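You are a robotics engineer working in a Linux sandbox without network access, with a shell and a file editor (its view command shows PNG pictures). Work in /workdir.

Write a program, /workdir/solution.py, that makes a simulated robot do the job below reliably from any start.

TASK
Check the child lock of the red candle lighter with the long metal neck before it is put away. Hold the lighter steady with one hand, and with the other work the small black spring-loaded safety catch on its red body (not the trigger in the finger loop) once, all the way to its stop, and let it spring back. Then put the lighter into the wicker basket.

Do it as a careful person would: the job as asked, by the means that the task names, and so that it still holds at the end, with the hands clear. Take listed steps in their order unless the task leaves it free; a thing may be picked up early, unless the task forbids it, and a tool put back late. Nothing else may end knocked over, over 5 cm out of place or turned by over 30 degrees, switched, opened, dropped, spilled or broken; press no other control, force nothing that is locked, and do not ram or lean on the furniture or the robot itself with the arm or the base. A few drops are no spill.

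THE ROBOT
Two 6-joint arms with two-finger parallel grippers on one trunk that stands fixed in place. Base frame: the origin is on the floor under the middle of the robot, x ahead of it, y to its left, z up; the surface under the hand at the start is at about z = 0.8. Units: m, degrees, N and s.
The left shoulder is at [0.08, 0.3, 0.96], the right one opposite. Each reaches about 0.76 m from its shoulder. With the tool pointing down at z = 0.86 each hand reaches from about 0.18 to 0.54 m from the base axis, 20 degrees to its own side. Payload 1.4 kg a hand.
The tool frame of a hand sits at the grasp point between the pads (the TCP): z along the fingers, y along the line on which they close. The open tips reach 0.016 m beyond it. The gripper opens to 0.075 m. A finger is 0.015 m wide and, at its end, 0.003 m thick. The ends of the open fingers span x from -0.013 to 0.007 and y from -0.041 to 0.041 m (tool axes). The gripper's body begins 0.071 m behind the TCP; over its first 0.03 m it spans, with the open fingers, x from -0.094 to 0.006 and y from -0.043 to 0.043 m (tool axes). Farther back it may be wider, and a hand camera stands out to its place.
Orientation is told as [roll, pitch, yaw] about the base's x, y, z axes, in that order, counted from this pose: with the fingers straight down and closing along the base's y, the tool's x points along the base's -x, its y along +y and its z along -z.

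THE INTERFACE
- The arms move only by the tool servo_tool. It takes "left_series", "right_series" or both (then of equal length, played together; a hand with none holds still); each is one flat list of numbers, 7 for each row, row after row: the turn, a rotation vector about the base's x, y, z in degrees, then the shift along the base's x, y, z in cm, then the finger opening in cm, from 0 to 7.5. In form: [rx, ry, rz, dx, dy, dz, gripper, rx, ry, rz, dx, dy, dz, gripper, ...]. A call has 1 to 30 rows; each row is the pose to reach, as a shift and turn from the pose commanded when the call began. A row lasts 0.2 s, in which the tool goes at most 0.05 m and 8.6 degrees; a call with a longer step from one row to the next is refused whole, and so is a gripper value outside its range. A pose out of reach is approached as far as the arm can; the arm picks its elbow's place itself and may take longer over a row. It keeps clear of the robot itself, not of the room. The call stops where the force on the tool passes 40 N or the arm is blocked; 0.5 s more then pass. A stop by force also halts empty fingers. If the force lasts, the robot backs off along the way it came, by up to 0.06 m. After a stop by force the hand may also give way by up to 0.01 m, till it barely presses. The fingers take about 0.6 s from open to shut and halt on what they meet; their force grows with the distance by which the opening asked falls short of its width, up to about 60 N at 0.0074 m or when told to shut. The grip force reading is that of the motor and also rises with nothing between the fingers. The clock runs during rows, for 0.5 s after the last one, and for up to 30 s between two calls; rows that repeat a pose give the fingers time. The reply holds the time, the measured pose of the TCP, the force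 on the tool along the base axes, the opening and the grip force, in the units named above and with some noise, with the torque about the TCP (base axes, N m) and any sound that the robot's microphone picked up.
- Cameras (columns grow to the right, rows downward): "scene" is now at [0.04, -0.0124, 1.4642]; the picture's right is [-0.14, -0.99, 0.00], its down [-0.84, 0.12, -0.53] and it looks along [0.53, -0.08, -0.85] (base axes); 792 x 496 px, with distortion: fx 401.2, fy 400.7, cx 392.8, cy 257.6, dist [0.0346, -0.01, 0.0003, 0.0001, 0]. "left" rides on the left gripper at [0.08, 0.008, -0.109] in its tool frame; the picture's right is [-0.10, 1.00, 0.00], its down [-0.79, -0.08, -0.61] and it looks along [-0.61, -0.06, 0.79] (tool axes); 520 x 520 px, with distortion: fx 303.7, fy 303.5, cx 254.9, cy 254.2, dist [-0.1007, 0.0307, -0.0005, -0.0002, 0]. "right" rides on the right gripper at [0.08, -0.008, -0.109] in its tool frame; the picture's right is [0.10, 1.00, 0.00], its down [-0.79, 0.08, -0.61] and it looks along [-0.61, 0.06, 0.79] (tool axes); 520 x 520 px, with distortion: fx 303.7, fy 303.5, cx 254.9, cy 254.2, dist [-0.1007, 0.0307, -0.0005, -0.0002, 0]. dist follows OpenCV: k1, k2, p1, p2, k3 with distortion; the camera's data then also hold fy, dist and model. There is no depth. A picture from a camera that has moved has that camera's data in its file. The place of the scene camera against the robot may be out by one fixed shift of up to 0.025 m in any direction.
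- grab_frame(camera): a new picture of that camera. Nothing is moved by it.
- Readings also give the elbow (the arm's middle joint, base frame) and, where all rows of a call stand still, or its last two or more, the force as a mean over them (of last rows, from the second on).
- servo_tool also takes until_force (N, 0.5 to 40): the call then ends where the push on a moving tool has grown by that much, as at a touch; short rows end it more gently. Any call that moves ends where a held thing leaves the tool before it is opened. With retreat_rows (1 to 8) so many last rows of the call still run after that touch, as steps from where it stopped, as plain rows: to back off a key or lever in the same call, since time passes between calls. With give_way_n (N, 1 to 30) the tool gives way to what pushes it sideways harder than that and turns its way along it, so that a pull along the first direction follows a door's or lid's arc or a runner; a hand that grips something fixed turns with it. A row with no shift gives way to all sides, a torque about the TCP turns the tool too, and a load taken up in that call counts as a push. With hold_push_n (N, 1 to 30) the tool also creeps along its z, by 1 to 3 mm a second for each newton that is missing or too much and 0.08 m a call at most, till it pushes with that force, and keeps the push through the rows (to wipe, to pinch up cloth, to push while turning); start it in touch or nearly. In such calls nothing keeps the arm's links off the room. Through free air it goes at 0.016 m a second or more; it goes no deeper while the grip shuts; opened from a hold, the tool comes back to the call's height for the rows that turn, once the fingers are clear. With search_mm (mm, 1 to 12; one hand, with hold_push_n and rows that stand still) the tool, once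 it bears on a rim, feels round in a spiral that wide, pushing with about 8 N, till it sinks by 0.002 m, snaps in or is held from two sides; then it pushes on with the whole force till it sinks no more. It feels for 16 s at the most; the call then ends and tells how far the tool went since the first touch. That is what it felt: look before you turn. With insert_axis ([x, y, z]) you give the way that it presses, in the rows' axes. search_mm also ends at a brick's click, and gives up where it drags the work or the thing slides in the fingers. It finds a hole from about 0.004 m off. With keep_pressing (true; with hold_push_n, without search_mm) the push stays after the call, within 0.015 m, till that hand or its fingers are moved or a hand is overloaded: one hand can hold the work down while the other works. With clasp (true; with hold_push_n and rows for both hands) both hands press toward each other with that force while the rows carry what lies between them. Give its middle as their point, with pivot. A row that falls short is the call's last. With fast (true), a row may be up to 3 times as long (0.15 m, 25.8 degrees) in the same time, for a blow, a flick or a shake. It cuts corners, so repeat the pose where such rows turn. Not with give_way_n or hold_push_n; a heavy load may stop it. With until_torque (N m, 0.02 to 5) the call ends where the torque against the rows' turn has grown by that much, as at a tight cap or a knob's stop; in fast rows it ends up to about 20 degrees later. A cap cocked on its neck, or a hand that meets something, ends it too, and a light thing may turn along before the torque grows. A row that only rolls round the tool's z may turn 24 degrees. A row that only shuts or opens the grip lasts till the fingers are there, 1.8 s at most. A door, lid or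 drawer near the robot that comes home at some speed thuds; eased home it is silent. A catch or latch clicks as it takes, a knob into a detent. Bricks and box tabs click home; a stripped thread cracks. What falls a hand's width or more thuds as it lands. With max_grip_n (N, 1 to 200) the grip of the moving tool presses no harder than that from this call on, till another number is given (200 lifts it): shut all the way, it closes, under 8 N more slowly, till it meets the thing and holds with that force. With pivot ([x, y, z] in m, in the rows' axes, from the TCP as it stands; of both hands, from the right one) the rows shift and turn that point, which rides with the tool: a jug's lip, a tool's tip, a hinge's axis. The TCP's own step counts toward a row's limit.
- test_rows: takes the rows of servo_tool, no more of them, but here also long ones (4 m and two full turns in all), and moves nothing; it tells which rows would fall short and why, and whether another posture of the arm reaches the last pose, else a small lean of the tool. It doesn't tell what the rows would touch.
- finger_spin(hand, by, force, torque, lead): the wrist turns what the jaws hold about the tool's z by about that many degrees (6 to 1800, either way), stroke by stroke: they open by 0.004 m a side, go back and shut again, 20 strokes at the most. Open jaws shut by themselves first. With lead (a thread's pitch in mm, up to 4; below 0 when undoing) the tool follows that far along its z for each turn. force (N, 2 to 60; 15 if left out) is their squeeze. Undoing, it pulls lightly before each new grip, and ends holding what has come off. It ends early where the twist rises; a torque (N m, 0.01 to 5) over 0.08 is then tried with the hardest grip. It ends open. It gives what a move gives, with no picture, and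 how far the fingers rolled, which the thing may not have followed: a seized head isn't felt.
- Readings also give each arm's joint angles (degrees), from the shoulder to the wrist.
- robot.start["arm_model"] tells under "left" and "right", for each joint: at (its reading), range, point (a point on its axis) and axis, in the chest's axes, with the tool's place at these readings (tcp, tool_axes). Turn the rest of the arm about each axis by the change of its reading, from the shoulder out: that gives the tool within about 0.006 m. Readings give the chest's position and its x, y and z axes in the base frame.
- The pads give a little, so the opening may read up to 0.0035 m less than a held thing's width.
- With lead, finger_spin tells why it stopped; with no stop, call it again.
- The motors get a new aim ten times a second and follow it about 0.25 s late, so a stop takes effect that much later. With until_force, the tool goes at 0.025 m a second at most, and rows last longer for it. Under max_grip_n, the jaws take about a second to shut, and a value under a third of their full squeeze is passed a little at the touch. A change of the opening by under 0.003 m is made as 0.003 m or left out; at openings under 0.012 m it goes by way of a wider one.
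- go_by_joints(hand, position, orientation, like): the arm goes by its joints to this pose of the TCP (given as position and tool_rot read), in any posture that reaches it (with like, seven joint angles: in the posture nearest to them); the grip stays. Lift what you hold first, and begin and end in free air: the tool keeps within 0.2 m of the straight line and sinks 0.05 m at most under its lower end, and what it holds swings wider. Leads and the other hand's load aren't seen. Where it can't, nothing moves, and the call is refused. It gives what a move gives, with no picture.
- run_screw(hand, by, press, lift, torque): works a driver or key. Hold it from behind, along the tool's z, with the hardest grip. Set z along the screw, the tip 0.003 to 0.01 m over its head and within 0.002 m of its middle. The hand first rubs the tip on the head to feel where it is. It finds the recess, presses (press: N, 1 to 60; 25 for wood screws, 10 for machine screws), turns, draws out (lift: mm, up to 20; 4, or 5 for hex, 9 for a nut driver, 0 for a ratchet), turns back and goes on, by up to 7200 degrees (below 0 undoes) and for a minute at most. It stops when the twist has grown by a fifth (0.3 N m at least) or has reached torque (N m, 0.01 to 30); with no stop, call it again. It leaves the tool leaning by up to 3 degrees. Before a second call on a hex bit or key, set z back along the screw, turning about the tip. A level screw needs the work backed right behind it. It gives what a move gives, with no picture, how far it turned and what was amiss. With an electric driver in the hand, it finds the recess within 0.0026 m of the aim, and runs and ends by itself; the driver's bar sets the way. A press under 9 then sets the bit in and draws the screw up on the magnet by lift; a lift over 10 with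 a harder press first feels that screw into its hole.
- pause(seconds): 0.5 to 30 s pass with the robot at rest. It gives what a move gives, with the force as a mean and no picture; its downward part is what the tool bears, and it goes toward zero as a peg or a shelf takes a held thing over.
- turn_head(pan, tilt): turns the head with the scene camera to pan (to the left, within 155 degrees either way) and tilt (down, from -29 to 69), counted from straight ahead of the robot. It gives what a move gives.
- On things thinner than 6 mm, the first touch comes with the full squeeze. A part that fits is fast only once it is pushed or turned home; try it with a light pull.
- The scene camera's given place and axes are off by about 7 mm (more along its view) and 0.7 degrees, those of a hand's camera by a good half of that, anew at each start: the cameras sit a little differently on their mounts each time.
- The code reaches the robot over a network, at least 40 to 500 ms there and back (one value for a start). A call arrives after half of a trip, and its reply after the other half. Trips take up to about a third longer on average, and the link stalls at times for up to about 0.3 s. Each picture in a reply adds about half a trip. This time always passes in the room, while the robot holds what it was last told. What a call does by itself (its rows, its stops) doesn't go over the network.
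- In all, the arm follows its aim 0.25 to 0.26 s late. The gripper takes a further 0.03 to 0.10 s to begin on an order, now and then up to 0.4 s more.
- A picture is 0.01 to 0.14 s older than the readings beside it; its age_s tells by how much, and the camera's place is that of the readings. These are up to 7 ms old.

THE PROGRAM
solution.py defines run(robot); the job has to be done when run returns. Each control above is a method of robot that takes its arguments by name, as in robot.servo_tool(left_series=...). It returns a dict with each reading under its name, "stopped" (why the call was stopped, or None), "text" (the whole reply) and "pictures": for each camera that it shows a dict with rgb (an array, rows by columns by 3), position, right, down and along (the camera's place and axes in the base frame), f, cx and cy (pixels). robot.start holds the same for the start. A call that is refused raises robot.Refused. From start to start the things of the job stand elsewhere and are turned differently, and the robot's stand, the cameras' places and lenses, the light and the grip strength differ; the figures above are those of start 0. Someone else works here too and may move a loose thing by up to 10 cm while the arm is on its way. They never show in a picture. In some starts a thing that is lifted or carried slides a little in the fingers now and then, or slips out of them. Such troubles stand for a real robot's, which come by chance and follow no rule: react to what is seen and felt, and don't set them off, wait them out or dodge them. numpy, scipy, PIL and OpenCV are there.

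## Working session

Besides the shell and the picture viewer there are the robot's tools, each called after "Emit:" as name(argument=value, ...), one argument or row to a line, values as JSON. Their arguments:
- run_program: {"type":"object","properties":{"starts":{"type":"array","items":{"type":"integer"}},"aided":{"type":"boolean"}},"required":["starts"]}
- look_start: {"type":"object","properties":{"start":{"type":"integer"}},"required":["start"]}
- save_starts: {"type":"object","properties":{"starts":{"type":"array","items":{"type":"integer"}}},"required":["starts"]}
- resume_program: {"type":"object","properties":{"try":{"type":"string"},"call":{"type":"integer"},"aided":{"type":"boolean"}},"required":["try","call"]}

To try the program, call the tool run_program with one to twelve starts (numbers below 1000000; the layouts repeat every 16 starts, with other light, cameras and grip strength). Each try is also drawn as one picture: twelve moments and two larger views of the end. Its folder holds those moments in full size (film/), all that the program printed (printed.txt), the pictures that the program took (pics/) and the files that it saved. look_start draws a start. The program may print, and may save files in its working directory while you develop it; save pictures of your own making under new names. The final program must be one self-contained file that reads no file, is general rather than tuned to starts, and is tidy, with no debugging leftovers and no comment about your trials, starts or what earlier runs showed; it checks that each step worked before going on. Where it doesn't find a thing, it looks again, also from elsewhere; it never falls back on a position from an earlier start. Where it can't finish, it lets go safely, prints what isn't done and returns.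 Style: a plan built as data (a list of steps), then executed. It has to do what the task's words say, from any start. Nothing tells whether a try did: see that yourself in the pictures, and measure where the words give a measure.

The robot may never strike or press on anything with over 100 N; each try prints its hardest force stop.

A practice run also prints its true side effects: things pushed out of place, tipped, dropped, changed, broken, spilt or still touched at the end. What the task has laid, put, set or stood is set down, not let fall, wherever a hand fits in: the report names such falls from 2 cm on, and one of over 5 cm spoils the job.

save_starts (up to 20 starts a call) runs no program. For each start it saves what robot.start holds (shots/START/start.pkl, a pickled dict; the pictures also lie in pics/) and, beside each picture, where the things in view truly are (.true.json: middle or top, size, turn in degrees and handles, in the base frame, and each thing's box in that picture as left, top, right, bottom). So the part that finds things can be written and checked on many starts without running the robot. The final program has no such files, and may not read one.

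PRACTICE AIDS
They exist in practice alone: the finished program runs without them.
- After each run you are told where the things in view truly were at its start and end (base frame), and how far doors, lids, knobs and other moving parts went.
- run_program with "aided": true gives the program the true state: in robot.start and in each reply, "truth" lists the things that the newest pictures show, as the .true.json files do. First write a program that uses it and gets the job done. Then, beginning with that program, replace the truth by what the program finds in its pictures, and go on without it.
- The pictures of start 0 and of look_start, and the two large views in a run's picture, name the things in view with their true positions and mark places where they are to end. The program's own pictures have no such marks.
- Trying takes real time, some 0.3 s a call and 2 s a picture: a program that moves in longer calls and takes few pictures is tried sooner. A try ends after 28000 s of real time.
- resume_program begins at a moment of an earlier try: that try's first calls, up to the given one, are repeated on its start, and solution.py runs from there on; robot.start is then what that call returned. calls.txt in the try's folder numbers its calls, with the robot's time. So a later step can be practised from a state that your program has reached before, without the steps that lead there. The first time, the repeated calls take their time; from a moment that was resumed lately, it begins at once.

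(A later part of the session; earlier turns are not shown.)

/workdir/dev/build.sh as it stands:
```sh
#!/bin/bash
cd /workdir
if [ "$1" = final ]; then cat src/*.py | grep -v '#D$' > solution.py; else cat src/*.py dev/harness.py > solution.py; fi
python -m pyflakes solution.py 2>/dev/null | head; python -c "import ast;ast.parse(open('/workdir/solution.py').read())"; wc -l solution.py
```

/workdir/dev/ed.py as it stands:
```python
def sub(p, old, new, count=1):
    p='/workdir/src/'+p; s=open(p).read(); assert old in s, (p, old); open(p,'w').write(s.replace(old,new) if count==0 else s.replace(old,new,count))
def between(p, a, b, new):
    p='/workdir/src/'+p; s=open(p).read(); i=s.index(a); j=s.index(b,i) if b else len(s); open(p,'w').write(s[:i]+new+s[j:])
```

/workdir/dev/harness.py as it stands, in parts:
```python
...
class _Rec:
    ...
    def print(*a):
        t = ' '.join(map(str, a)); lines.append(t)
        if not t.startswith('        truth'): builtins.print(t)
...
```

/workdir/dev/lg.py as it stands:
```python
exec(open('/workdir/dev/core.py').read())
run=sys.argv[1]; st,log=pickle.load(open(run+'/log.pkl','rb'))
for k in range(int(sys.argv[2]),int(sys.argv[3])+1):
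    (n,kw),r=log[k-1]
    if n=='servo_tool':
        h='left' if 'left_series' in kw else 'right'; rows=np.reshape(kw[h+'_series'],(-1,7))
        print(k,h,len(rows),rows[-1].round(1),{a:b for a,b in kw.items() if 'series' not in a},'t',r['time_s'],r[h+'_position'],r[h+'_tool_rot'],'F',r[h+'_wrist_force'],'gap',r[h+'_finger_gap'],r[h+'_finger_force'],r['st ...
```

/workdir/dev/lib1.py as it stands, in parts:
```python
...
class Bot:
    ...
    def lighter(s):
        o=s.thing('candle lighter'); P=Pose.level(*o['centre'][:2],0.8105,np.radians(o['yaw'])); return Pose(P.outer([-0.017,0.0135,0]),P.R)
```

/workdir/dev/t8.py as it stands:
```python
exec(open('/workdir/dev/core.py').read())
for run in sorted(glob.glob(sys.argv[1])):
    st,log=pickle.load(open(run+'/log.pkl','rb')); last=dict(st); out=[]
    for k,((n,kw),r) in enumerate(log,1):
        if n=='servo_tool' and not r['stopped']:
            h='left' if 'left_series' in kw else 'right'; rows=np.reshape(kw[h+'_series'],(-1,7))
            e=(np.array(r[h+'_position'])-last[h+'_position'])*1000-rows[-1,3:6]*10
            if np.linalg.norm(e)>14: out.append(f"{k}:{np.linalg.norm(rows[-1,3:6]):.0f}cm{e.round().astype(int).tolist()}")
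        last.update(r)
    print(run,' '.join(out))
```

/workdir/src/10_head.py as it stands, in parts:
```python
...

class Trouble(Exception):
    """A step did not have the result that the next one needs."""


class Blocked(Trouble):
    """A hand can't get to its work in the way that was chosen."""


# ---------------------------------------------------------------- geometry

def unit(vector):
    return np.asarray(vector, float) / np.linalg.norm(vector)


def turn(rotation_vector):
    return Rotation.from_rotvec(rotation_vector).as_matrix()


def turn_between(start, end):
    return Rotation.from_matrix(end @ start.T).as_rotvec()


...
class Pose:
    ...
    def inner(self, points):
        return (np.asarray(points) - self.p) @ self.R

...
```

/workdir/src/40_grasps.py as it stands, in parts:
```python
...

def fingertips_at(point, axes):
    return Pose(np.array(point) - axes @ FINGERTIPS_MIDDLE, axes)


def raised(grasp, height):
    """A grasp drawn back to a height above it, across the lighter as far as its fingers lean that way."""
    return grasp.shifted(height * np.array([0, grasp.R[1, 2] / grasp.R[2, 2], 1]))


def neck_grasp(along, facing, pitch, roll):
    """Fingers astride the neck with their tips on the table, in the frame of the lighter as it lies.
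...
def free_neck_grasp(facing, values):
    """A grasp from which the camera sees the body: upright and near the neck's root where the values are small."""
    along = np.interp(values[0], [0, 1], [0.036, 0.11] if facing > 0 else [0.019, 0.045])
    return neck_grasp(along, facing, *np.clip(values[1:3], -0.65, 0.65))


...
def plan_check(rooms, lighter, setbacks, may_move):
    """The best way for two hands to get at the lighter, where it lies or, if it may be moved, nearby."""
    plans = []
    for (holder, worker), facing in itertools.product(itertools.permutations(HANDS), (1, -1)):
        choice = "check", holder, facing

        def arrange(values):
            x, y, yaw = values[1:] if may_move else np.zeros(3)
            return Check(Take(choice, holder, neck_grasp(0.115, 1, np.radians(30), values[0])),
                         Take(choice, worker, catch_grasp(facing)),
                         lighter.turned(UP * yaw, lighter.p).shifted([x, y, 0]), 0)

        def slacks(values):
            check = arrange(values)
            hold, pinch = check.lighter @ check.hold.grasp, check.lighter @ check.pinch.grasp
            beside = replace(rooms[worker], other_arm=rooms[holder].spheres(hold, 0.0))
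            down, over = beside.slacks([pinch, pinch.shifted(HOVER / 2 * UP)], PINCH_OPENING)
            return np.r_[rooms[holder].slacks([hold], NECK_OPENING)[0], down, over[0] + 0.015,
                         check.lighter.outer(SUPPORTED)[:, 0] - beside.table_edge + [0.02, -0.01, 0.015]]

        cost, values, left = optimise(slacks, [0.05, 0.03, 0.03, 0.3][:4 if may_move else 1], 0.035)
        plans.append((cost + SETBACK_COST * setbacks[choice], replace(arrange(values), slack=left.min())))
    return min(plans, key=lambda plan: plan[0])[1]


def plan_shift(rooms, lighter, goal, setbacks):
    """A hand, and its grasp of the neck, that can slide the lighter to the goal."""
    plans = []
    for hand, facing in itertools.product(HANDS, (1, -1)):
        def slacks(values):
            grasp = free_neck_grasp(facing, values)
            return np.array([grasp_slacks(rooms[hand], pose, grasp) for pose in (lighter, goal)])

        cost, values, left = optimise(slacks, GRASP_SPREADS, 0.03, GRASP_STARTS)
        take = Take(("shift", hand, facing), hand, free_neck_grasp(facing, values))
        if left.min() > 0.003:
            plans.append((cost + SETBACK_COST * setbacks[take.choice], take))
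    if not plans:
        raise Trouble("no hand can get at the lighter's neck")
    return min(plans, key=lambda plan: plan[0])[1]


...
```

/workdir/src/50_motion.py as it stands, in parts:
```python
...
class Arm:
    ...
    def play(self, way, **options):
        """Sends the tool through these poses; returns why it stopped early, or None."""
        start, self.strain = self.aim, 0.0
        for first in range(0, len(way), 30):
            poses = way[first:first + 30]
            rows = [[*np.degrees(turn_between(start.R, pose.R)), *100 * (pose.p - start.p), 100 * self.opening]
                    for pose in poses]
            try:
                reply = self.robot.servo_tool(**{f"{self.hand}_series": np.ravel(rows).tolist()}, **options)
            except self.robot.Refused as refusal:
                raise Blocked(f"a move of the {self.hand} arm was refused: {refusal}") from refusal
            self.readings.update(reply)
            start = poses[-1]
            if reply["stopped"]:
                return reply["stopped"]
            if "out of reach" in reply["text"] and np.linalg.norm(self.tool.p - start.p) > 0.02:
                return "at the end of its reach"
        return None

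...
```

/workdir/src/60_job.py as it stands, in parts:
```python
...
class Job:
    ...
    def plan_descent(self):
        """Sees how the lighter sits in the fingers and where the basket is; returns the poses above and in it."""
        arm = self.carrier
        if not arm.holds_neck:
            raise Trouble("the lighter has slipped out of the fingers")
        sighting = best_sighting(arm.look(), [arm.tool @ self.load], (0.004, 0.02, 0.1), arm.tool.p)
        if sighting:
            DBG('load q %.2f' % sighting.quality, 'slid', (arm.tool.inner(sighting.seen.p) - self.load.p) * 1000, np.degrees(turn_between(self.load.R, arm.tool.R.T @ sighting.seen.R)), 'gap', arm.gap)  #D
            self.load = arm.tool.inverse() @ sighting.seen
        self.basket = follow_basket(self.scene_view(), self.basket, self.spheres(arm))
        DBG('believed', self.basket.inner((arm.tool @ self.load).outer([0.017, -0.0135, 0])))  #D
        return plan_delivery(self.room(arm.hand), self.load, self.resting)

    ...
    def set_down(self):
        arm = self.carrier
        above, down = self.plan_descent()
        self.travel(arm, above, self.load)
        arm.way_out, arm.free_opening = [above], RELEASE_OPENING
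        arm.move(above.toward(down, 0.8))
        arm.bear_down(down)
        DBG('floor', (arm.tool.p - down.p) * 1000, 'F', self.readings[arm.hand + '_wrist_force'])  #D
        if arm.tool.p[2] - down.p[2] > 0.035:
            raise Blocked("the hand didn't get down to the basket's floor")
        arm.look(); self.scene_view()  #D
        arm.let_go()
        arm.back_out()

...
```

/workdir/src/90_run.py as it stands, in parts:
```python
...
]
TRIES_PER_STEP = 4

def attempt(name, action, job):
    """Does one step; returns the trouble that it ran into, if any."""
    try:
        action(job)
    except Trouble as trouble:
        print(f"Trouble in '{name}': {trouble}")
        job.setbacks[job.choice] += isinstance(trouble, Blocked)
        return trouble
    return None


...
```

```bash
cd /workdir && grep -v "with room\|==" runs/021_start81/dbg.txt | cut -c1-170 | tail -42; echo; grep -v "with room\|==" runs/021_start65/dbg.txt | cut -c1-170 | tail -36 | head -24
```

```text
        truth 24 -0.0 -0.0 [0.352, -0.063, 0.81] -116.0 0
[24] survey lighter [ 0.364 -0.034  0.811] -116.6 up 1 basket [ 0.666 -0.001  0.8  ] 89.4 edge 0.291
[24] check ('check', 'right', -1) slack 24
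[26] first sight right q 0.89 error [-1.9 -1.9 -2. ] shift [-5.4 15.5 -1.7] twist [-2.  -0.5  0.4]
[26] room [ 85.  170.3 352.7]
[29] touch [-3.6 -0.3  1.3] strain 9 F [-2.8, -0.4, 8.5]
[30] shows 0.8915323 0.0
[34] first sight left q 0.97 error [-1.1 32.7 -1.4] shift [-1.1 32.7 -1.4] twist [ 3.2  1.3 -0.1]
[34] room [-46.5  72.   22.2]
[44] touch [3.7 0.4 0.1] strain 6 lean [ 0.789 -0.653 -0.099] F [-4.0, 4.5, -0.5]
        truth 48 0.012 -0.0 [0.352, -0.063, 0.811] -115.0 0
[48] catch 12.0 q 0.94 gap 0.0275 grip 32.5 tip [-14.2   1.    9.3]
        truth 50 -0.0 -0.0 [0.353, -0.063, 0.811] -115.0 0
[50] catch -0.0 q 0.91 gap 0.0536 grip 0.0 tip [-20.4   1.5   9.5]
[56] survey lighter [ 0.366 -0.033  0.811] -115.6 up 1 basket [ 0.666 -0.001  0.8  ] 89.4 edge 0.290
[56] carry ('carry', 'right', 1, 0) [105.8  -0.    5.1] [ 0.134  0.    -0.991]
[58] first sight right q 0.90 error [5.  2.8 3.5] shift [-1.7 19.6 -0.4] twist [-1.013  0.503  0.636]
[58] room [ 70.8 121.5 313.6]
[60] sight right q 0.00 offset [0. 0. 0.] twist [-1.013  0.503  0.636] tip [109.7  -1.8   3.3]
Trouble in 'pick the lighter up': the lighter has moved
[63] survey lighter [ 0.366 -0.033  0.811] -115.6 up 1 basket [ 0.666 -0.001  0.8  ] 89.4 edge 0.290
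[63] carry ('carry', 'right', 1, 0) [57.4 -0.   5.6] [-0.066  0.008 -0.998]
[65] first sight right q 0.91 error [-2.1 -2.5  0.7] shift [-3.7 17.1  0.3] twist [-1.8 -0.2  0.7]
[65] room [ 85.4 123.8 298.2]
[70] touch [-2.4 -0.3 -0.6] strain 7 F [1.2, 1.3, 5.6]
[71] shows 1.0 0.0
      STOP 73 stopped in row 3 (right hand): the held thing left the tool; the comma
Trouble in 'pick the lighter up': the lighter has slipped out of the fingers
        truth 76 -0.0 -0.0 [0.344, -0.067, 0.81] -118.0 0
[76] survey lighter [ 0.357 -0.037  0.811] -118.2 up 1 basket [ 0.666 -0.001  0.8  ] 89.5 edge 0.291
[76] carry ('carry', 'right', 1, 0) [100.   -0.2   4.8] [ 0.187  0.035 -0.982]
[78] first sight right q 0.88 error [0.9 0.9 2.5] shift [-0.7 19.4  0.9] twist [-1.207  1.294  0.577]
[78] room [ 69.5 130.4 299.1]
[80] sight right q 0.00 offset [0. 0. 0.] twist [-1.207  1.294  0.577] tip [105.   -1.5   4.7]
Trouble in 'pick the lighter up': the lighter has moved
[83] survey lighter [ 0.356 -0.037  0.811] -118.3 up 1 basket [ 0.666 -0.001  0.8  ] 89.4 edge 0.291
[83] carry ('carry', 'right', 1, 0) [105.   -0.2   4.8] [ 0.19   0.035 -0.981]
[85] first sight right q 0.90 error [ 0.3 -0.4 -1.5] shift [-0.5 19.1 -0.6] twist [-0.8  1.5  0.6]
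[85] room [ 69.1 132.3 303. ]
[87] sight right q 0.00 offset [0. 0. 0.] twist [-0.8  1.5  0.6] tip [111.3  -2.4   4.2]
Trouble in 'pick the lighter up': the lighter has moved
Not done: pick the lighter up; carry it over the basket; set it down in the basket; see that it lies in the basket

[58] survey lighter [ 0.372 -0.028  0.81 ] -112.4 up 1 basket [ 0.673 -0.025  0.8  ] 90.8 edge 0.299
[58] carry ('carry', 'left', -1, -1) [29.8 -0.   5.2] [-0.092  0.001 -0.996]
[60] first sight left q 0.97 error [6.1 0.5 7.9] shift [11.8  6.3 -5.9] twist [4.5 2.4 0.7]
[60] room [ 41.9 138.   99.3]
[65] touch [2.4 3.9 0.3] strain 8 F [2.8, -4.8, 1.0]
[66] shows 1.0 0.0
        truth 69 -0.0 -0.0 [0.352, -0.031, 0.844] -113.0 1 inB [-0.011, 0.318, 0.044]
[69] load q 0.99 slid [-0.9  2.7 -0.4] [-0.577 -0.144 -0.136] gap 0.0071
[70] basket 76 agrees 0.99 refit 0.99 [ 1.4 -0.3 -0.1]
[70] believed [-0.009  0.319  0.045]
[70] delivery slack 16 [-0.008 -0.018 -0.145 -0.652  0.279  0.013]
Trouble in 'carry it over the basket': the left arm was at the end of its reach
[73] bear down 0.015 strain 13 [2.4, -3.4, 6.3]
        truth 78 -0.0 -0.0 [0.351, -0.029, 0.81] -113.0 0
[78] survey lighter [ 0.372 -0.026  0.81 ] -112.9 up 1 basket [ 0.673 -0.025  0.8  ] 90.9 edge 0.300
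[78] carry ('carry', 'left', -1, 0) [16.2 -0.4  5.3] [ 0.294  0.069 -0.953]
[80] first sight left q 0.98 error [-1.9 -2.6  0.7] shift [ 9.   6.3 -7.6] twist [5.8 2.9 0.7]
[80] room [ 78.2 121.8 172.8]
[83] touch [0.5 1.2 4.7] strain 11 F [-1.2, 2.7, 2.1]
[84] shows 0.9756098 0.0
        truth 88 -0.0 -0.0 [0.348, -0.027, 0.847] -113.0 1 inB [-0.007, 0.322, 0.047]
[88] load q 0.93 slid [ 0.271  0.645 -0.145] [-0.573  0.457  0.493] gap 0.007
[89] basket 77 agrees 0.99 refit 0.99 [ 1.033  0.111 -0.19 ]
[89] believed [-0.003  0.324  0.048]
```

```bash
cd /workdir && grep -v "with room\|==" runs/021_start65/dbg.txt | cut -c1-170 | tail -46 | head -10; python dev/lg.py runs/021_start65 47 56 | cut -c1-170;  python dev/lg.py runs/021_start65 71 71 | cut -c1-170; python - <<'E'
exec(open('/workdir/dev/core.py').read())
st,log=pickle.load(open('runs/021_start65/log.pkl','rb'))
r=log[70][1]; print([l for l in r['text'].split('\n') if 'reach' in l or 'left_joint' in l])
# visible extent
for pitch in (-0.65,-0.4,-0.2,0,0.2,0.4,0.52,0.65):
    out=[]
    for h in (0.018,0.0):
        g=raised(neck_grasp(0,1,pitch,0),h); xs=np.arange(0,-0.3,-0.001); P=g.inner(np.c_[xs,0*xs,0*xs+0.01])
        vis=P[:,0]>0.08-1.525*(P[:,2]+0.109); out.append(xs[vis].min())
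    print(pitch,np.round(out,3))
E
```

```text
[39] catch 11.8 q 0.95 gap 0.0274 grip 53.0 tip [-13.6   0.3   8.6]
        truth 41 -0.0 -0.0 [0.351, -0.033, 0.81] -113.0 0
[41] catch -0.0 q 0.95 gap 0.0542 grip 0.0 tip [-26.1  -0.    9.5]
[47] survey lighter [ 0.371 -0.029  0.81 ] -113.4 up 1 basket [ 0.673 -0.025  0.8  ] 90.8 edge 0.299
[47] carry ('carry', 'left', 1, 0) [29.1  0.   4.1] [ 0.31  -0.001 -0.951]
[49] first sight left q 0.86 error [ 0.9 -3.3 -8.5] shift [  5.1   5.6 -11.5] twist [3.9 1.2 0.5]
[49] room [ 31.9  83.1 179.8]
[52] touch [ 1.1  0.9 -1.3] strain 7 F [0.2, 0.4, 4.2]
[53] shows 0.573699 0.0
Trouble in 'pick the lighter up': the fingers missed the lighter's neck
48 left 15 [-11.9  16.8  65.8   3.3 -38.6  -5.8   4. ] {} t 69.6 [0.3625, -0.0568, 0.8797] [-3.6, 15.8, 66.4] F [-3.5, 3.1, -0.2] gap 0.0405 0.0 
50 left 3 [-4.6  2.9 -1.5 -0.9 -0.5 -3.6  4. ] {} t 71.9 [0.3547, -0.0651, 0.8472] [-3.1, 21.3, 65.1] F [-1.8, 0.6, 2.4] gap 0.0405 0.0 
52 left 6 [ 0.4 -0.   0.4 -0.1  0.3 -2.7  4. ] {} t 74.1 [0.3539, -0.0631, 0.8269] [-2.9, 21.8, 65.3] F [0.2, 0.4, 4.2] gap 0.0405 0.1 
54 left 3 [0. 0. 0. 0. 0. 0. 0.] {'max_grip_n': 200} t 75.7 [0.3546, -0.0638, 0.8267] [-3.4, 21.9, 65.0] F [1.3, 0.0, 4.8] gap 0.0252 54.0 
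55 left 3 [0. 0. 0. 0. 0. 0. 4.] {'max_grip_n': 200} t 77.1 [0.3502, -0.0616, 0.8265] [-2.2, 22.5, 65.4] F [-0.2, 0.5, 5.3] gap 0.0399 0.0 
56 left 3 [ 1.2 -1.3 -0.2  0.8  0.6  6.8  4. ] {} t 78.3 [0.3563, -0.0526, 0.8777] [-2.0, 20.0, 65.6] F [-0.9, 0.2, -2.1] gap 0.0401 0.1 
71 left 30 [-56.6  10.8 167.   24.3   3.6  14.9   0. ] {} t 102.5 [0.4542, -0.0791, 0.9524] [2.4, -27.9, -21.4] F [-2.2, 1.3, -0.8] gap 0.0071 53.5 
['left_joint angles: [46.3, 62.4, 0.0, 16.9, 76.1, 103.6, 22.5]', "left hand out of reach, approached as far as the arm can: row 17 (row 17: the arm can't take that pose from this posture; short by 0.011 m and 6.0 degrees)"]
-0.65 [-0.064 -0.058]
-0.4 [-0.072 -0.06 ]
-0.2 [-0.085 -0.067]
0 [-0.108 -0.081]
0.2 [-0.16  -0.115]
0.4 [-0.299 -0.231]
0.52 [-0.299 -0.299]
0.65 [-0.299 -0.299]
```

```bash
cd /workdir && python - <<'E'
exec(open('/workdir/dev/ed.py').read())
sub('10_head.py','''class Trouble(Exception):
    """A step did not have the result that the next one needs."""


class Blocked(Trouble):
    """A hand can't get to its work in the way that was chosen."""
''','''class Trouble(Exception):
    """A step did not have the result that the next one needs; `blame` counts against the grasp that was chosen."""
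    blame = 0.5


class Blocked(Trouble):
    """A hand can't get to its work in the way that was chosen."""
    blame = 1


class Slipped(Trouble):
    """The fingers have lost the lighter."""
    blame = 0

    def __init__(self):
        super().__init__("the lighter has slipped out of the fingers")
''')
sub('50_motion.py','''raise Trouble("the lighter has slipped out of the fingers")''','raise Slipped')
sub('60_job.py','''raise Trouble("the lighter has slipped out of the fingers")''','raise Slipped')
sub('90_run.py','isinstance(trouble, Blocked)','trouble.blame')
sub('90_run.py','TRIES_PER_STEP = 4','TRIES_PER_STEP = 7')
sub('40_grasps.py','SETBACK_COST * setbacks[choice]','SETBACK_COST * int(setbacks[choice])')
sub('40_grasps.py','SETBACK_COST * setbacks[take.choice]','SETBACK_COST * int(setbacks[take.choice])',0)
sub('50_motion.py','''            rows = [[*np.degrees(turn_between(start.R, pose.R)), *100 * (pose.p - start.p), 100 * self.opening]
                    for pose in poses]
''','''            rows = [[*np.degrees(turn(-self.twist) @ turn_between(start.R, pose.R)), *100 * (pose.p - start.p),
                     100 * self.opening] for pose in poses]
''')
sub('40_grasps.py','''    along = np.interp(values[0], [0, 1], [0.036, 0.11] if facing > 0 else [0.019, 0.045])
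    return neck_grasp(along, facing, *np.clip(values[1:3], -0.65, 0.65))
''','''    pitches, *ends = np.transpose(NECK_STRETCHES[facing])
    pitch = np.clip(values[1], pitches[0], pitches[-1])
    along = np.interp(values[0], [0, 1], [np.interp(pitch, pitches, end) for end in ends])
    return neck_grasp(along, facing, pitch, np.clip(values[2], -0.65, 0.65))
''')
sub('40_grasps.py','''

def fingertips_at(''','''# For each facing, rows of a pitch and the stretch of the neck that may be taken at it: nearer to the body the
# fingers would meet it, and farther from it the camera wouldn't see it.
NECK_STRETCHES = {1: ((-0.15, 0.046, 0.048), (0.0, 0.038, 0.06), (0.3, 0.032, 0.11), (0.65, 0.032, 0.11)),
                  -1: ((-0.65, 0.034, 0.045), (0.0, 0.019, 0.045), (0.65, 0.019, 0.045))}


def fingertips_at(''')
E
sed -n 1,22p src/40_grasps.py; OMP_NUM_THREADS=1 python dev/p5.py 0 | cut -c1-200 | grep -v "^   hold"
```

```text
# ---------------------------------------------------------------- grasps and ways

FINGERTIPS_MIDDLE = np.array([0.002, 0.0, 0.016])
NECK_OPENING = 0.04
RELEASE_OPENING = 0.028
PINCH_OPENING = 0.054
HOVER = 0.06
SETBACK_COST = 25
# Points of the lighter that belong over the table: the body's end, its middle of weight and the neck's held part.
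SUPPORTED = np.array([[-0.095, 0, 0], [-0.03, 0, 0], [0.115, 0, 0]])
# For each facing, rows of a pitch and the stretch of the neck that may be taken at it: nearer to the body the
# fingers would meet it, and farther from it the camera wouldn't see it.
NECK_STRETCHES = {1: ((-0.15, 0.046, 0.048), (0.0, 0.038, 0.06), (0.3, 0.032, 0.11), (0.65, 0.032, 0.11)),
                  -1: ((-0.65, 0.034, 0.045), (0.0, 0.019, 0.045), (0.65, 0.019, 0.045))}


def fingertips_at(point, axes):
    return Pose(np.array(point) - axes @ FINGERTIPS_MIDDLE, axes)


0 left slack 24 | ('carry', 'left', 1, 1) x37 [ 0.03  0.01 -1.  ] t 0.1 0.9
   carry n28 z1.00 [17, 89, 46, 40, 228, 45, 33, 12] rise@158 0.8s deliv [15. 18. 29.] back n16 z1.01 [25, 134, 110, 40, 301] 0.8s
1 left slack -58 -> right 24 move [-34.  50.] -1 by ('shift', 'right', 1) x36 z[ 0.  0. -1.] | ('carry', 'left', 1, 0) x41 [ 0.14 -0.01 -0.99] t 0.4 1.2
   carry n13 z1.01 [17, 92, 56, 59, 142, 51, 33, 26] rise@148 0.8s deliv [12.  8. 26.] back n17 z1.01 [24, 131, 110, 40, 272] 0.8s
2 left slack -10 -> left 24 move [-42.  -0.] -5 by ('shift', 'left', 1) x36 z[ 0.  0. -1.] | ('carry', 'right', -1, 0) x22 [ 0.1  -0.04 -0.99] t 0.4 0.9
   carry n10 z0.99 [17, 66, 60, 37, 174, 57, 33, 35] rise@171 0.7s deliv [17. 27. 30.] back n17 z1.00 [25, 115, 110, 33, 266] 0.8s
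3 left slack 24 | ('carry', 'right', -1, 0) x21 [ 0.05 -0.03 -1.  ] t 0.1 0.8
   carry n11 z0.99 [18, 73, 57, 35, 211, 53, 33, 31] rise@161 0.9s deliv [18. 28. 30.] back n16 z1.00 [26, 121, 110, 34, 301] 0.7s
4 right slack 16 -> right 24 move [-15.   1.] 25 by ('shift', 'left', 1) x36 z[ 0.  0. -1.] | ('carry', 'right', 1, 0) x37 [-0.05  0.03 -1.  ] t 0.3 1.3
   carry n12 z0.99 [17, 92, 55, 36, 228, 54, 33, 31] rise@150 0.6s deliv [17. 28. 30.] back n16 z1.00 [26, 129, 110, 35, 344] 0.3s
5 left slack -20 -> left 23 move [-62.  10.] -23 by ('shift', 'left', 1) x36 z[-0.   -0.01 -1.  ] | ('carry', 'left', -1, 0) x27 [-0.1  -0.02 -0.99] t 0.5 0.9
   carry n11 z0.99 [17, 98, 61, 40, 186, 49, 33, 17] rise@109 0.6s deliv [17. 39. 29.] back n16 z1.00 [25, 127, 110, 35, 249] 0.8s
6 left slack 24 | ('carry', 'right', -1, 0) x22 [ 0.14 -0.05 -0.99] t 0.0 1.0
   carry n11 z0.99 [18, 96, 52, 37, 234, 47, 33, 9] rise@121 0.7s deliv [17. 26. 29.] back n17 z1.01 [26, 124, 110, 31, 304] 0.3s
7 right slack 24 | ('carry', 'right', 1, 0) x39 [-0.07  0.04 -1.  ] t 0.0 0.9
   carry n13 z1.00 [17, 47, 49, 42, 95, 47, 33, 17] rise@149 0.5s deliv [17. 26. 30.] back n18 z1.02 [25, 121, 110, 39, 301] 0.3s
8 left slack -15 -> left 24 move [-18. -42.] 23 by ('shift', 'left', 1) x36 z[ 0.  0. -1.] | ('carry', 'left', -1, 0) x22 [-0.05 -0.03 -1.  ] t 0.4 1.1
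   carry n11 z0.99 [17, 120, 53, 34, 232, 50, 33, 15] rise@137 0.7s deliv [17. 29. 30.] back n15 z1.00 [26, 129, 110, 33, 260] 0.3s
9 right slack 4 -> right 24 move [-25.   6.] 5 by ('shift', 'left', -1) x21 z[ 0.  0. -1.] | ('carry', 'right', 1, 0) x38 [-0.07  0.03 -1.  ] t 0.4 1.0
   carry n11 z0.99 [17, 48, 60, 36, 112, 59, 33, 19] rise@127 0.8s deliv [17. 28. 30.] back n16 z1.00 [26, 121, 110, 35, 299] 0.4s
10 left slack 24 | ('carry', 'right', -1, 0) x22 [ 0.12 -0.04 -0.99] t 0.1 1.0
   carry n11 z0.99 [18, 87, 61, 37, 209, 58, 33, 37] rise@172 0.9s deliv [17. 26. 30.] back n17 z1.00 [26, 127, 110, 32, 324] 0.4s
11 right slack 24 | ('carry', 'right', 1, 0) x37 [-0.07  0.04 -1.  ] t 0.1 0.9
   carry n12 z0.99 [17, 65, 51, 38, 192, 49, 33, 14] rise@145 0.8s deliv [17. 28. 30.] back n16 z1.00 [26, 126, 110, 35, 326] 0.4s
12 right slack 24 | ('carry', 'right', 1, 0) x38 [-0.06  0.03 -1.  ] t 0.1 1.0
   carry n12 z0.99 [18, 87, 57, 40, 181, 55, 33, 41] rise@193 0.5s deliv [17. 27. 29.] back n17 z1.00 [26, 134, 110, 35, 396] 0.3s
13 right slack 24 | ('carry', 'right', 1, 0) x39 [-0.06  0.02 -1.  ] t 0.1 1.0
   carry n12 z1.00 [18, 86, 51, 41, 203, 51, 33, 33] rise@182 0.5s deliv [17. 25. 28.] back n18 z1.01 [25, 121, 110, 37, 299] 0.4s
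14 left slack -5 -> left 24 move [-36.  -1.] -6 by ('shift', 'right', -1) x21 z[ 0.  0. -1.] | ('carry', 'right', -1, 0) x22 [-0.07 -0.02 -1.  ] t 0.4 0.6
   carry n13 z1.00 [17, 39, 55, 39, 176, 50, 33, 16] rise@109 0.5s deliv [17. 29. 29.] back n25 z1.01 [23, 115, 110, 37, 245] 0.2s
15 left slack 9 -> left 24 move [26.  8.] -1 by ('shift', 'right', -1) x21 z[ 0.  0. -1.] | ('carry', 'right', -1, 0) x22 [ 0.09 -0.03 -1.  ] t 0.5 0.9
   carry n11 z1.00 [17, 59, 54, 36, 184, 48, 33, 10] rise@127 0.6s deliv [17. 27. 30.] back n16 z1.00 [25, 107, 110, 33, 246] 0.2s
```

```bash
cd /workdir && OMP_NUM_THREADS=1 python dev/p5.py 2 0 1 | cut -c1-170 | grep -v "^   hold\|way\|with room"; python dev/t8.py 'runs/021_*' 2>&1 | tail -8 | cut -c1-200
```

```text
    carry left 1 swing -11 cost 43.2 slack 3 [ 0.149  0.081 -0.022  0.    -0.034 -0.29  -0.752  0.343  0.085]
    carry left 1 swing 169 cost 12.0 slack 18 [-0.016 -0.03   0.008  0.027 -0.021 -0.168 -0.656  0.247  0.119]
    carry right -1 swing -11 cost 183.2 slack -9 [ 0.583  0.034 -0.034 -0.041  0.073  0.087 -0.586  0.046  0.103]
    carry right -1 swing 169 cost 24.2 slack 8 [ 0.201  0.115 -0.072  0.003 -0.021  0.095 -0.844  0.298  0.063]
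0 left slack 24 | ('carry', 'left', 1, 1) x37 [ 0.03  0.01 -1.  ] t 0.1 1.0
    delivery slack 18 [ 0.027 -0.025 -0.186 -0.672  0.267  0.125]
   carry n28 z1.00 [17, 89, 46, 40, 228, 45, 33, 12] rise@158 0.9s deliv [15. 18. 29.] back n16 z1.01 [25, 134, 110, 40, 301] 1.1s
    carry left 1 swing -154 cost 192.2 slack -18 [-0.002  0.058 -0.104  0.004  0.069  0.076 -0.509 -0.063  0.078]
    carry left 1 swing 26 cost 27.8 slack 7 [-0.023 -0.143 -0.01   0.027 -0.018 -0.214 -0.743  0.333  0.131]
    carry left -1 swing -154 cost 28.3 slack 5 [ 0.37   0.111  0.027 -0.007 -0.015 -0.157 -0.746  0.307  0.03 ]
    carry left -1 swing 26 cost 139.3 slack -16 [ 0.747  0.096  0.034  0.026  0.045 -0.242 -0.71   0.31   0.12 ]
    carry right 1 swing -154 cost 23.6 slack 9 [-0.025 -0.086 -0.039 -0.028 -0.026  0.178 -0.656  0.302  0.06 ]
    carry right 1 swing 26 cost 32.2 slack 3 [ 0.282 -0.005  0.024 -0.006 -0.035  0.343 -0.779  0.356  0.057]
1 left slack -58 -> right 24 move [-34.  50.] -1 by ('shift', 'right', 1) x36 z[ 0.  0. -1.] | ('carry', 'left', 1, 0) x41 [ 0.14 -0.01 -0.99] t 0.5 1.3
    delivery slack 8 [ 0.028 -0.024 -0.221 -0.773  0.354  0.13 ]
   carry n13 z1.01 [17, 92, 56, 59, 142, 51, 33, 26] rise@148 1.1s deliv [12.  8. 26.] back n17 z1.01 [24, 131, 110, 40, 272] 1.0s
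runs/021_start64 51:5cm[9, 8, 29] 52:2cm[-2, 0, -16] 56:16cm[3, -5, -20]
runs/021_start65 13:3cm[-2, 1, 15] 16:7cm[0, 2, -15] 42:7cm[-4, -4, -16] 56:7cm[-2, 3, -17] 61:5cm[-6, 13, -6] 68:5cm[0, 3, -15] 71:29cm[-139, -50, -54] 76:7cm[-9, 6, -18] 95:5cm[10, -1, 27] 96:2cm[-1
runs/021_start68 15:2cm[-2, 5, -18] 16:2cm[1, 0, 16] 45:8cm[-6, -5, -13] 58:5cm[-2, -5, -17] 66:6cm[7, 3, 18] 71:17cm[-8, -6, -17]
runs/021_start72 15:3cm[3, -2, 15] 18:7cm[-12, 8, -12] 32:2cm[0, 0, -15] 49:7cm[1, 7, -14] 51:0cm[15, -4, 1] 52:6cm[-13, 7, -17] 64:5cm[2, -6, -22] 89:5cm[0, 1, -21] 97:4cm[7, -7, 18] 102:17cm[-1, 5, 
runs/021_start74 13:2cm[4, -6, 13] 16:2cm[0, 1, -14] 44:5cm[1, -1, -16] 57:17cm[-1, -3, -20]
runs/021_start77 26:7cm[-7, -3, -13] 29:7cm[5, -10, -16] 38:2cm[4, -5, 13] 49:1cm[-1, -1, -18] 50:12cm[-5, 2, 17] 51:6cm[11, -1, 20] 56:17cm[0, 6, -15]
runs/021_start78 14:6cm[7, 4, -19] 15:2cm[4, 3, 16] 18:7cm[-11, -5, -9] 78:5cm[-5, -6, -16] 91:18cm[0, 4, -15]
runs/021_start81 18:9cm[-9, -1, -12] 19:3cm[-3, 2, 16] 22:7cm[7, -3, -15] 35:9cm[15, -13, -2] 51:8cm[-15, 13, -3]
```

```bash
cd /workdir && for r in runs/01[5-9]_* runs/021_*; do grep -A1 "\] floor" $r/dbg.txt 2>/dev/null | tr '\n' ' ' | sed -E "s/.*floor (\[[^]]*\]).*F (\[[^]]*\])( +truth.* ([0-9]+) inB (.*))?.*/${r#runs/} \1 tilt \4 \5\n/" ; done | cut -c1-100
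```

```text
015_start0 [ 2.8  6.7 14.1] tilt 35 [-0.008, -0.002, 0.03] 
015_start1 [11.1  2.1 10.2] tilt 36 [-0.008, -0.039, 0.046] 
015_start4 [ 4.6  0.6 -0.1] tilt 10 [0.002, -0.017, 0.018] 
015_start5 [ 0.2 -0.5  4.8] tilt 22 [-0.006, -0.03, 0.028] 
016_start10 [ 7.8  2.  -7.6] tilt 32 [-0.003, -0.038, 0.031] 
016_start11 [3.8 2.2 2.1] tilt 28 [0.0, 0.023, 0.024] 
016_start5 [5.4 0.8 6.7] tilt 26 [-0.004, -0.038, 0.029] 
016_start7 [ 4.5 -2.1  1.5] tilt 39 [0.0, -0.023, 0.03] 
016_start8 [3.5 0.8 3.2] tilt 28 [-0.002, -0.038, 0.032] 
016_start9 [ 2.9  2.7 -5.9] tilt 3 [-0.006, 0.005, 0.02] 
017_start12 [ 3.9  2.6 -0.9] tilt 23 [-0.003, -0.024, 0.021] 
017_start13 [ 4.9 -1.8  4.5] tilt 31 [-0.003, -0.018, 0.027] 
017_start14 [ 5.3 -1.9 -2.3] tilt 15 [0.0, 0.012, 0.025] 
017_start15 [ 3.9  0.7 -1.6] tilt 21 [0.005, 0.03, 0.028] 
017_start22 [ 4.6 -1.1  2.3] tilt 33 [-0.014, -0.038, 0.041] 
017_start9 [ 1.5  1.4 -4.1] tilt 19 [0.005, 0.005, 0.018] 
018_start32 [ 4.6 -0.5 -0.1] tilt  
018_start33 [6.  1.1 8.6] tilt  
018_start34 [ 3.7  1.3 -6.1] tilt  
018_start35 [3.  1.1 1.3] tilt  
018_start36 [3.7 2.1 3.1] tilt  
018_start38 [6.9 1.5 1.5] tilt  
018_start48 [ 4.3 -0.7 -2.9] tilt  
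018_start49 [ 9.4 -3.  11.3] tilt  
019_start33 [ 5.  -1.8 13.6] tilt 44 [0.001, -0.014, 0.036] 
021_start64 [ 7.1  8.2 14.7] tilt 42 [-0.004, -0.013, 0.026] 
021_start65 [ 8.9 -1.  12.5] tilt 34 [-0.01, -0.016, 0.033] 
021_start68 [4.8 2.4 3.5] tilt 18 [-0.003, -0.009, 0.017] 
021_start72 [ 5.8 -5.4  4.1] tilt 25 [-0.009, -0.036, 0.032] 
021_start74 [ 3.7  1.9 -4.6] tilt 31 [-0.003, -0.045, 0.031] 
021_start77 [7.2 0.3 4.7] tilt 32 [-0.004, -0.022, 0.028] 
021_start78 [ 3.6 -0.4 -4.4] tilt 31 [-0.012, -0.019, 0.029] 
```

```bash
cd /workdir && python - <<'E'
exec(open('/workdir/dev/ed.py').read())
sub('60_job.py','down.p[2] > 0.035','down.p[2] > 0.026')
E
dev/build.sh
```

```text
1545 solution.py
```

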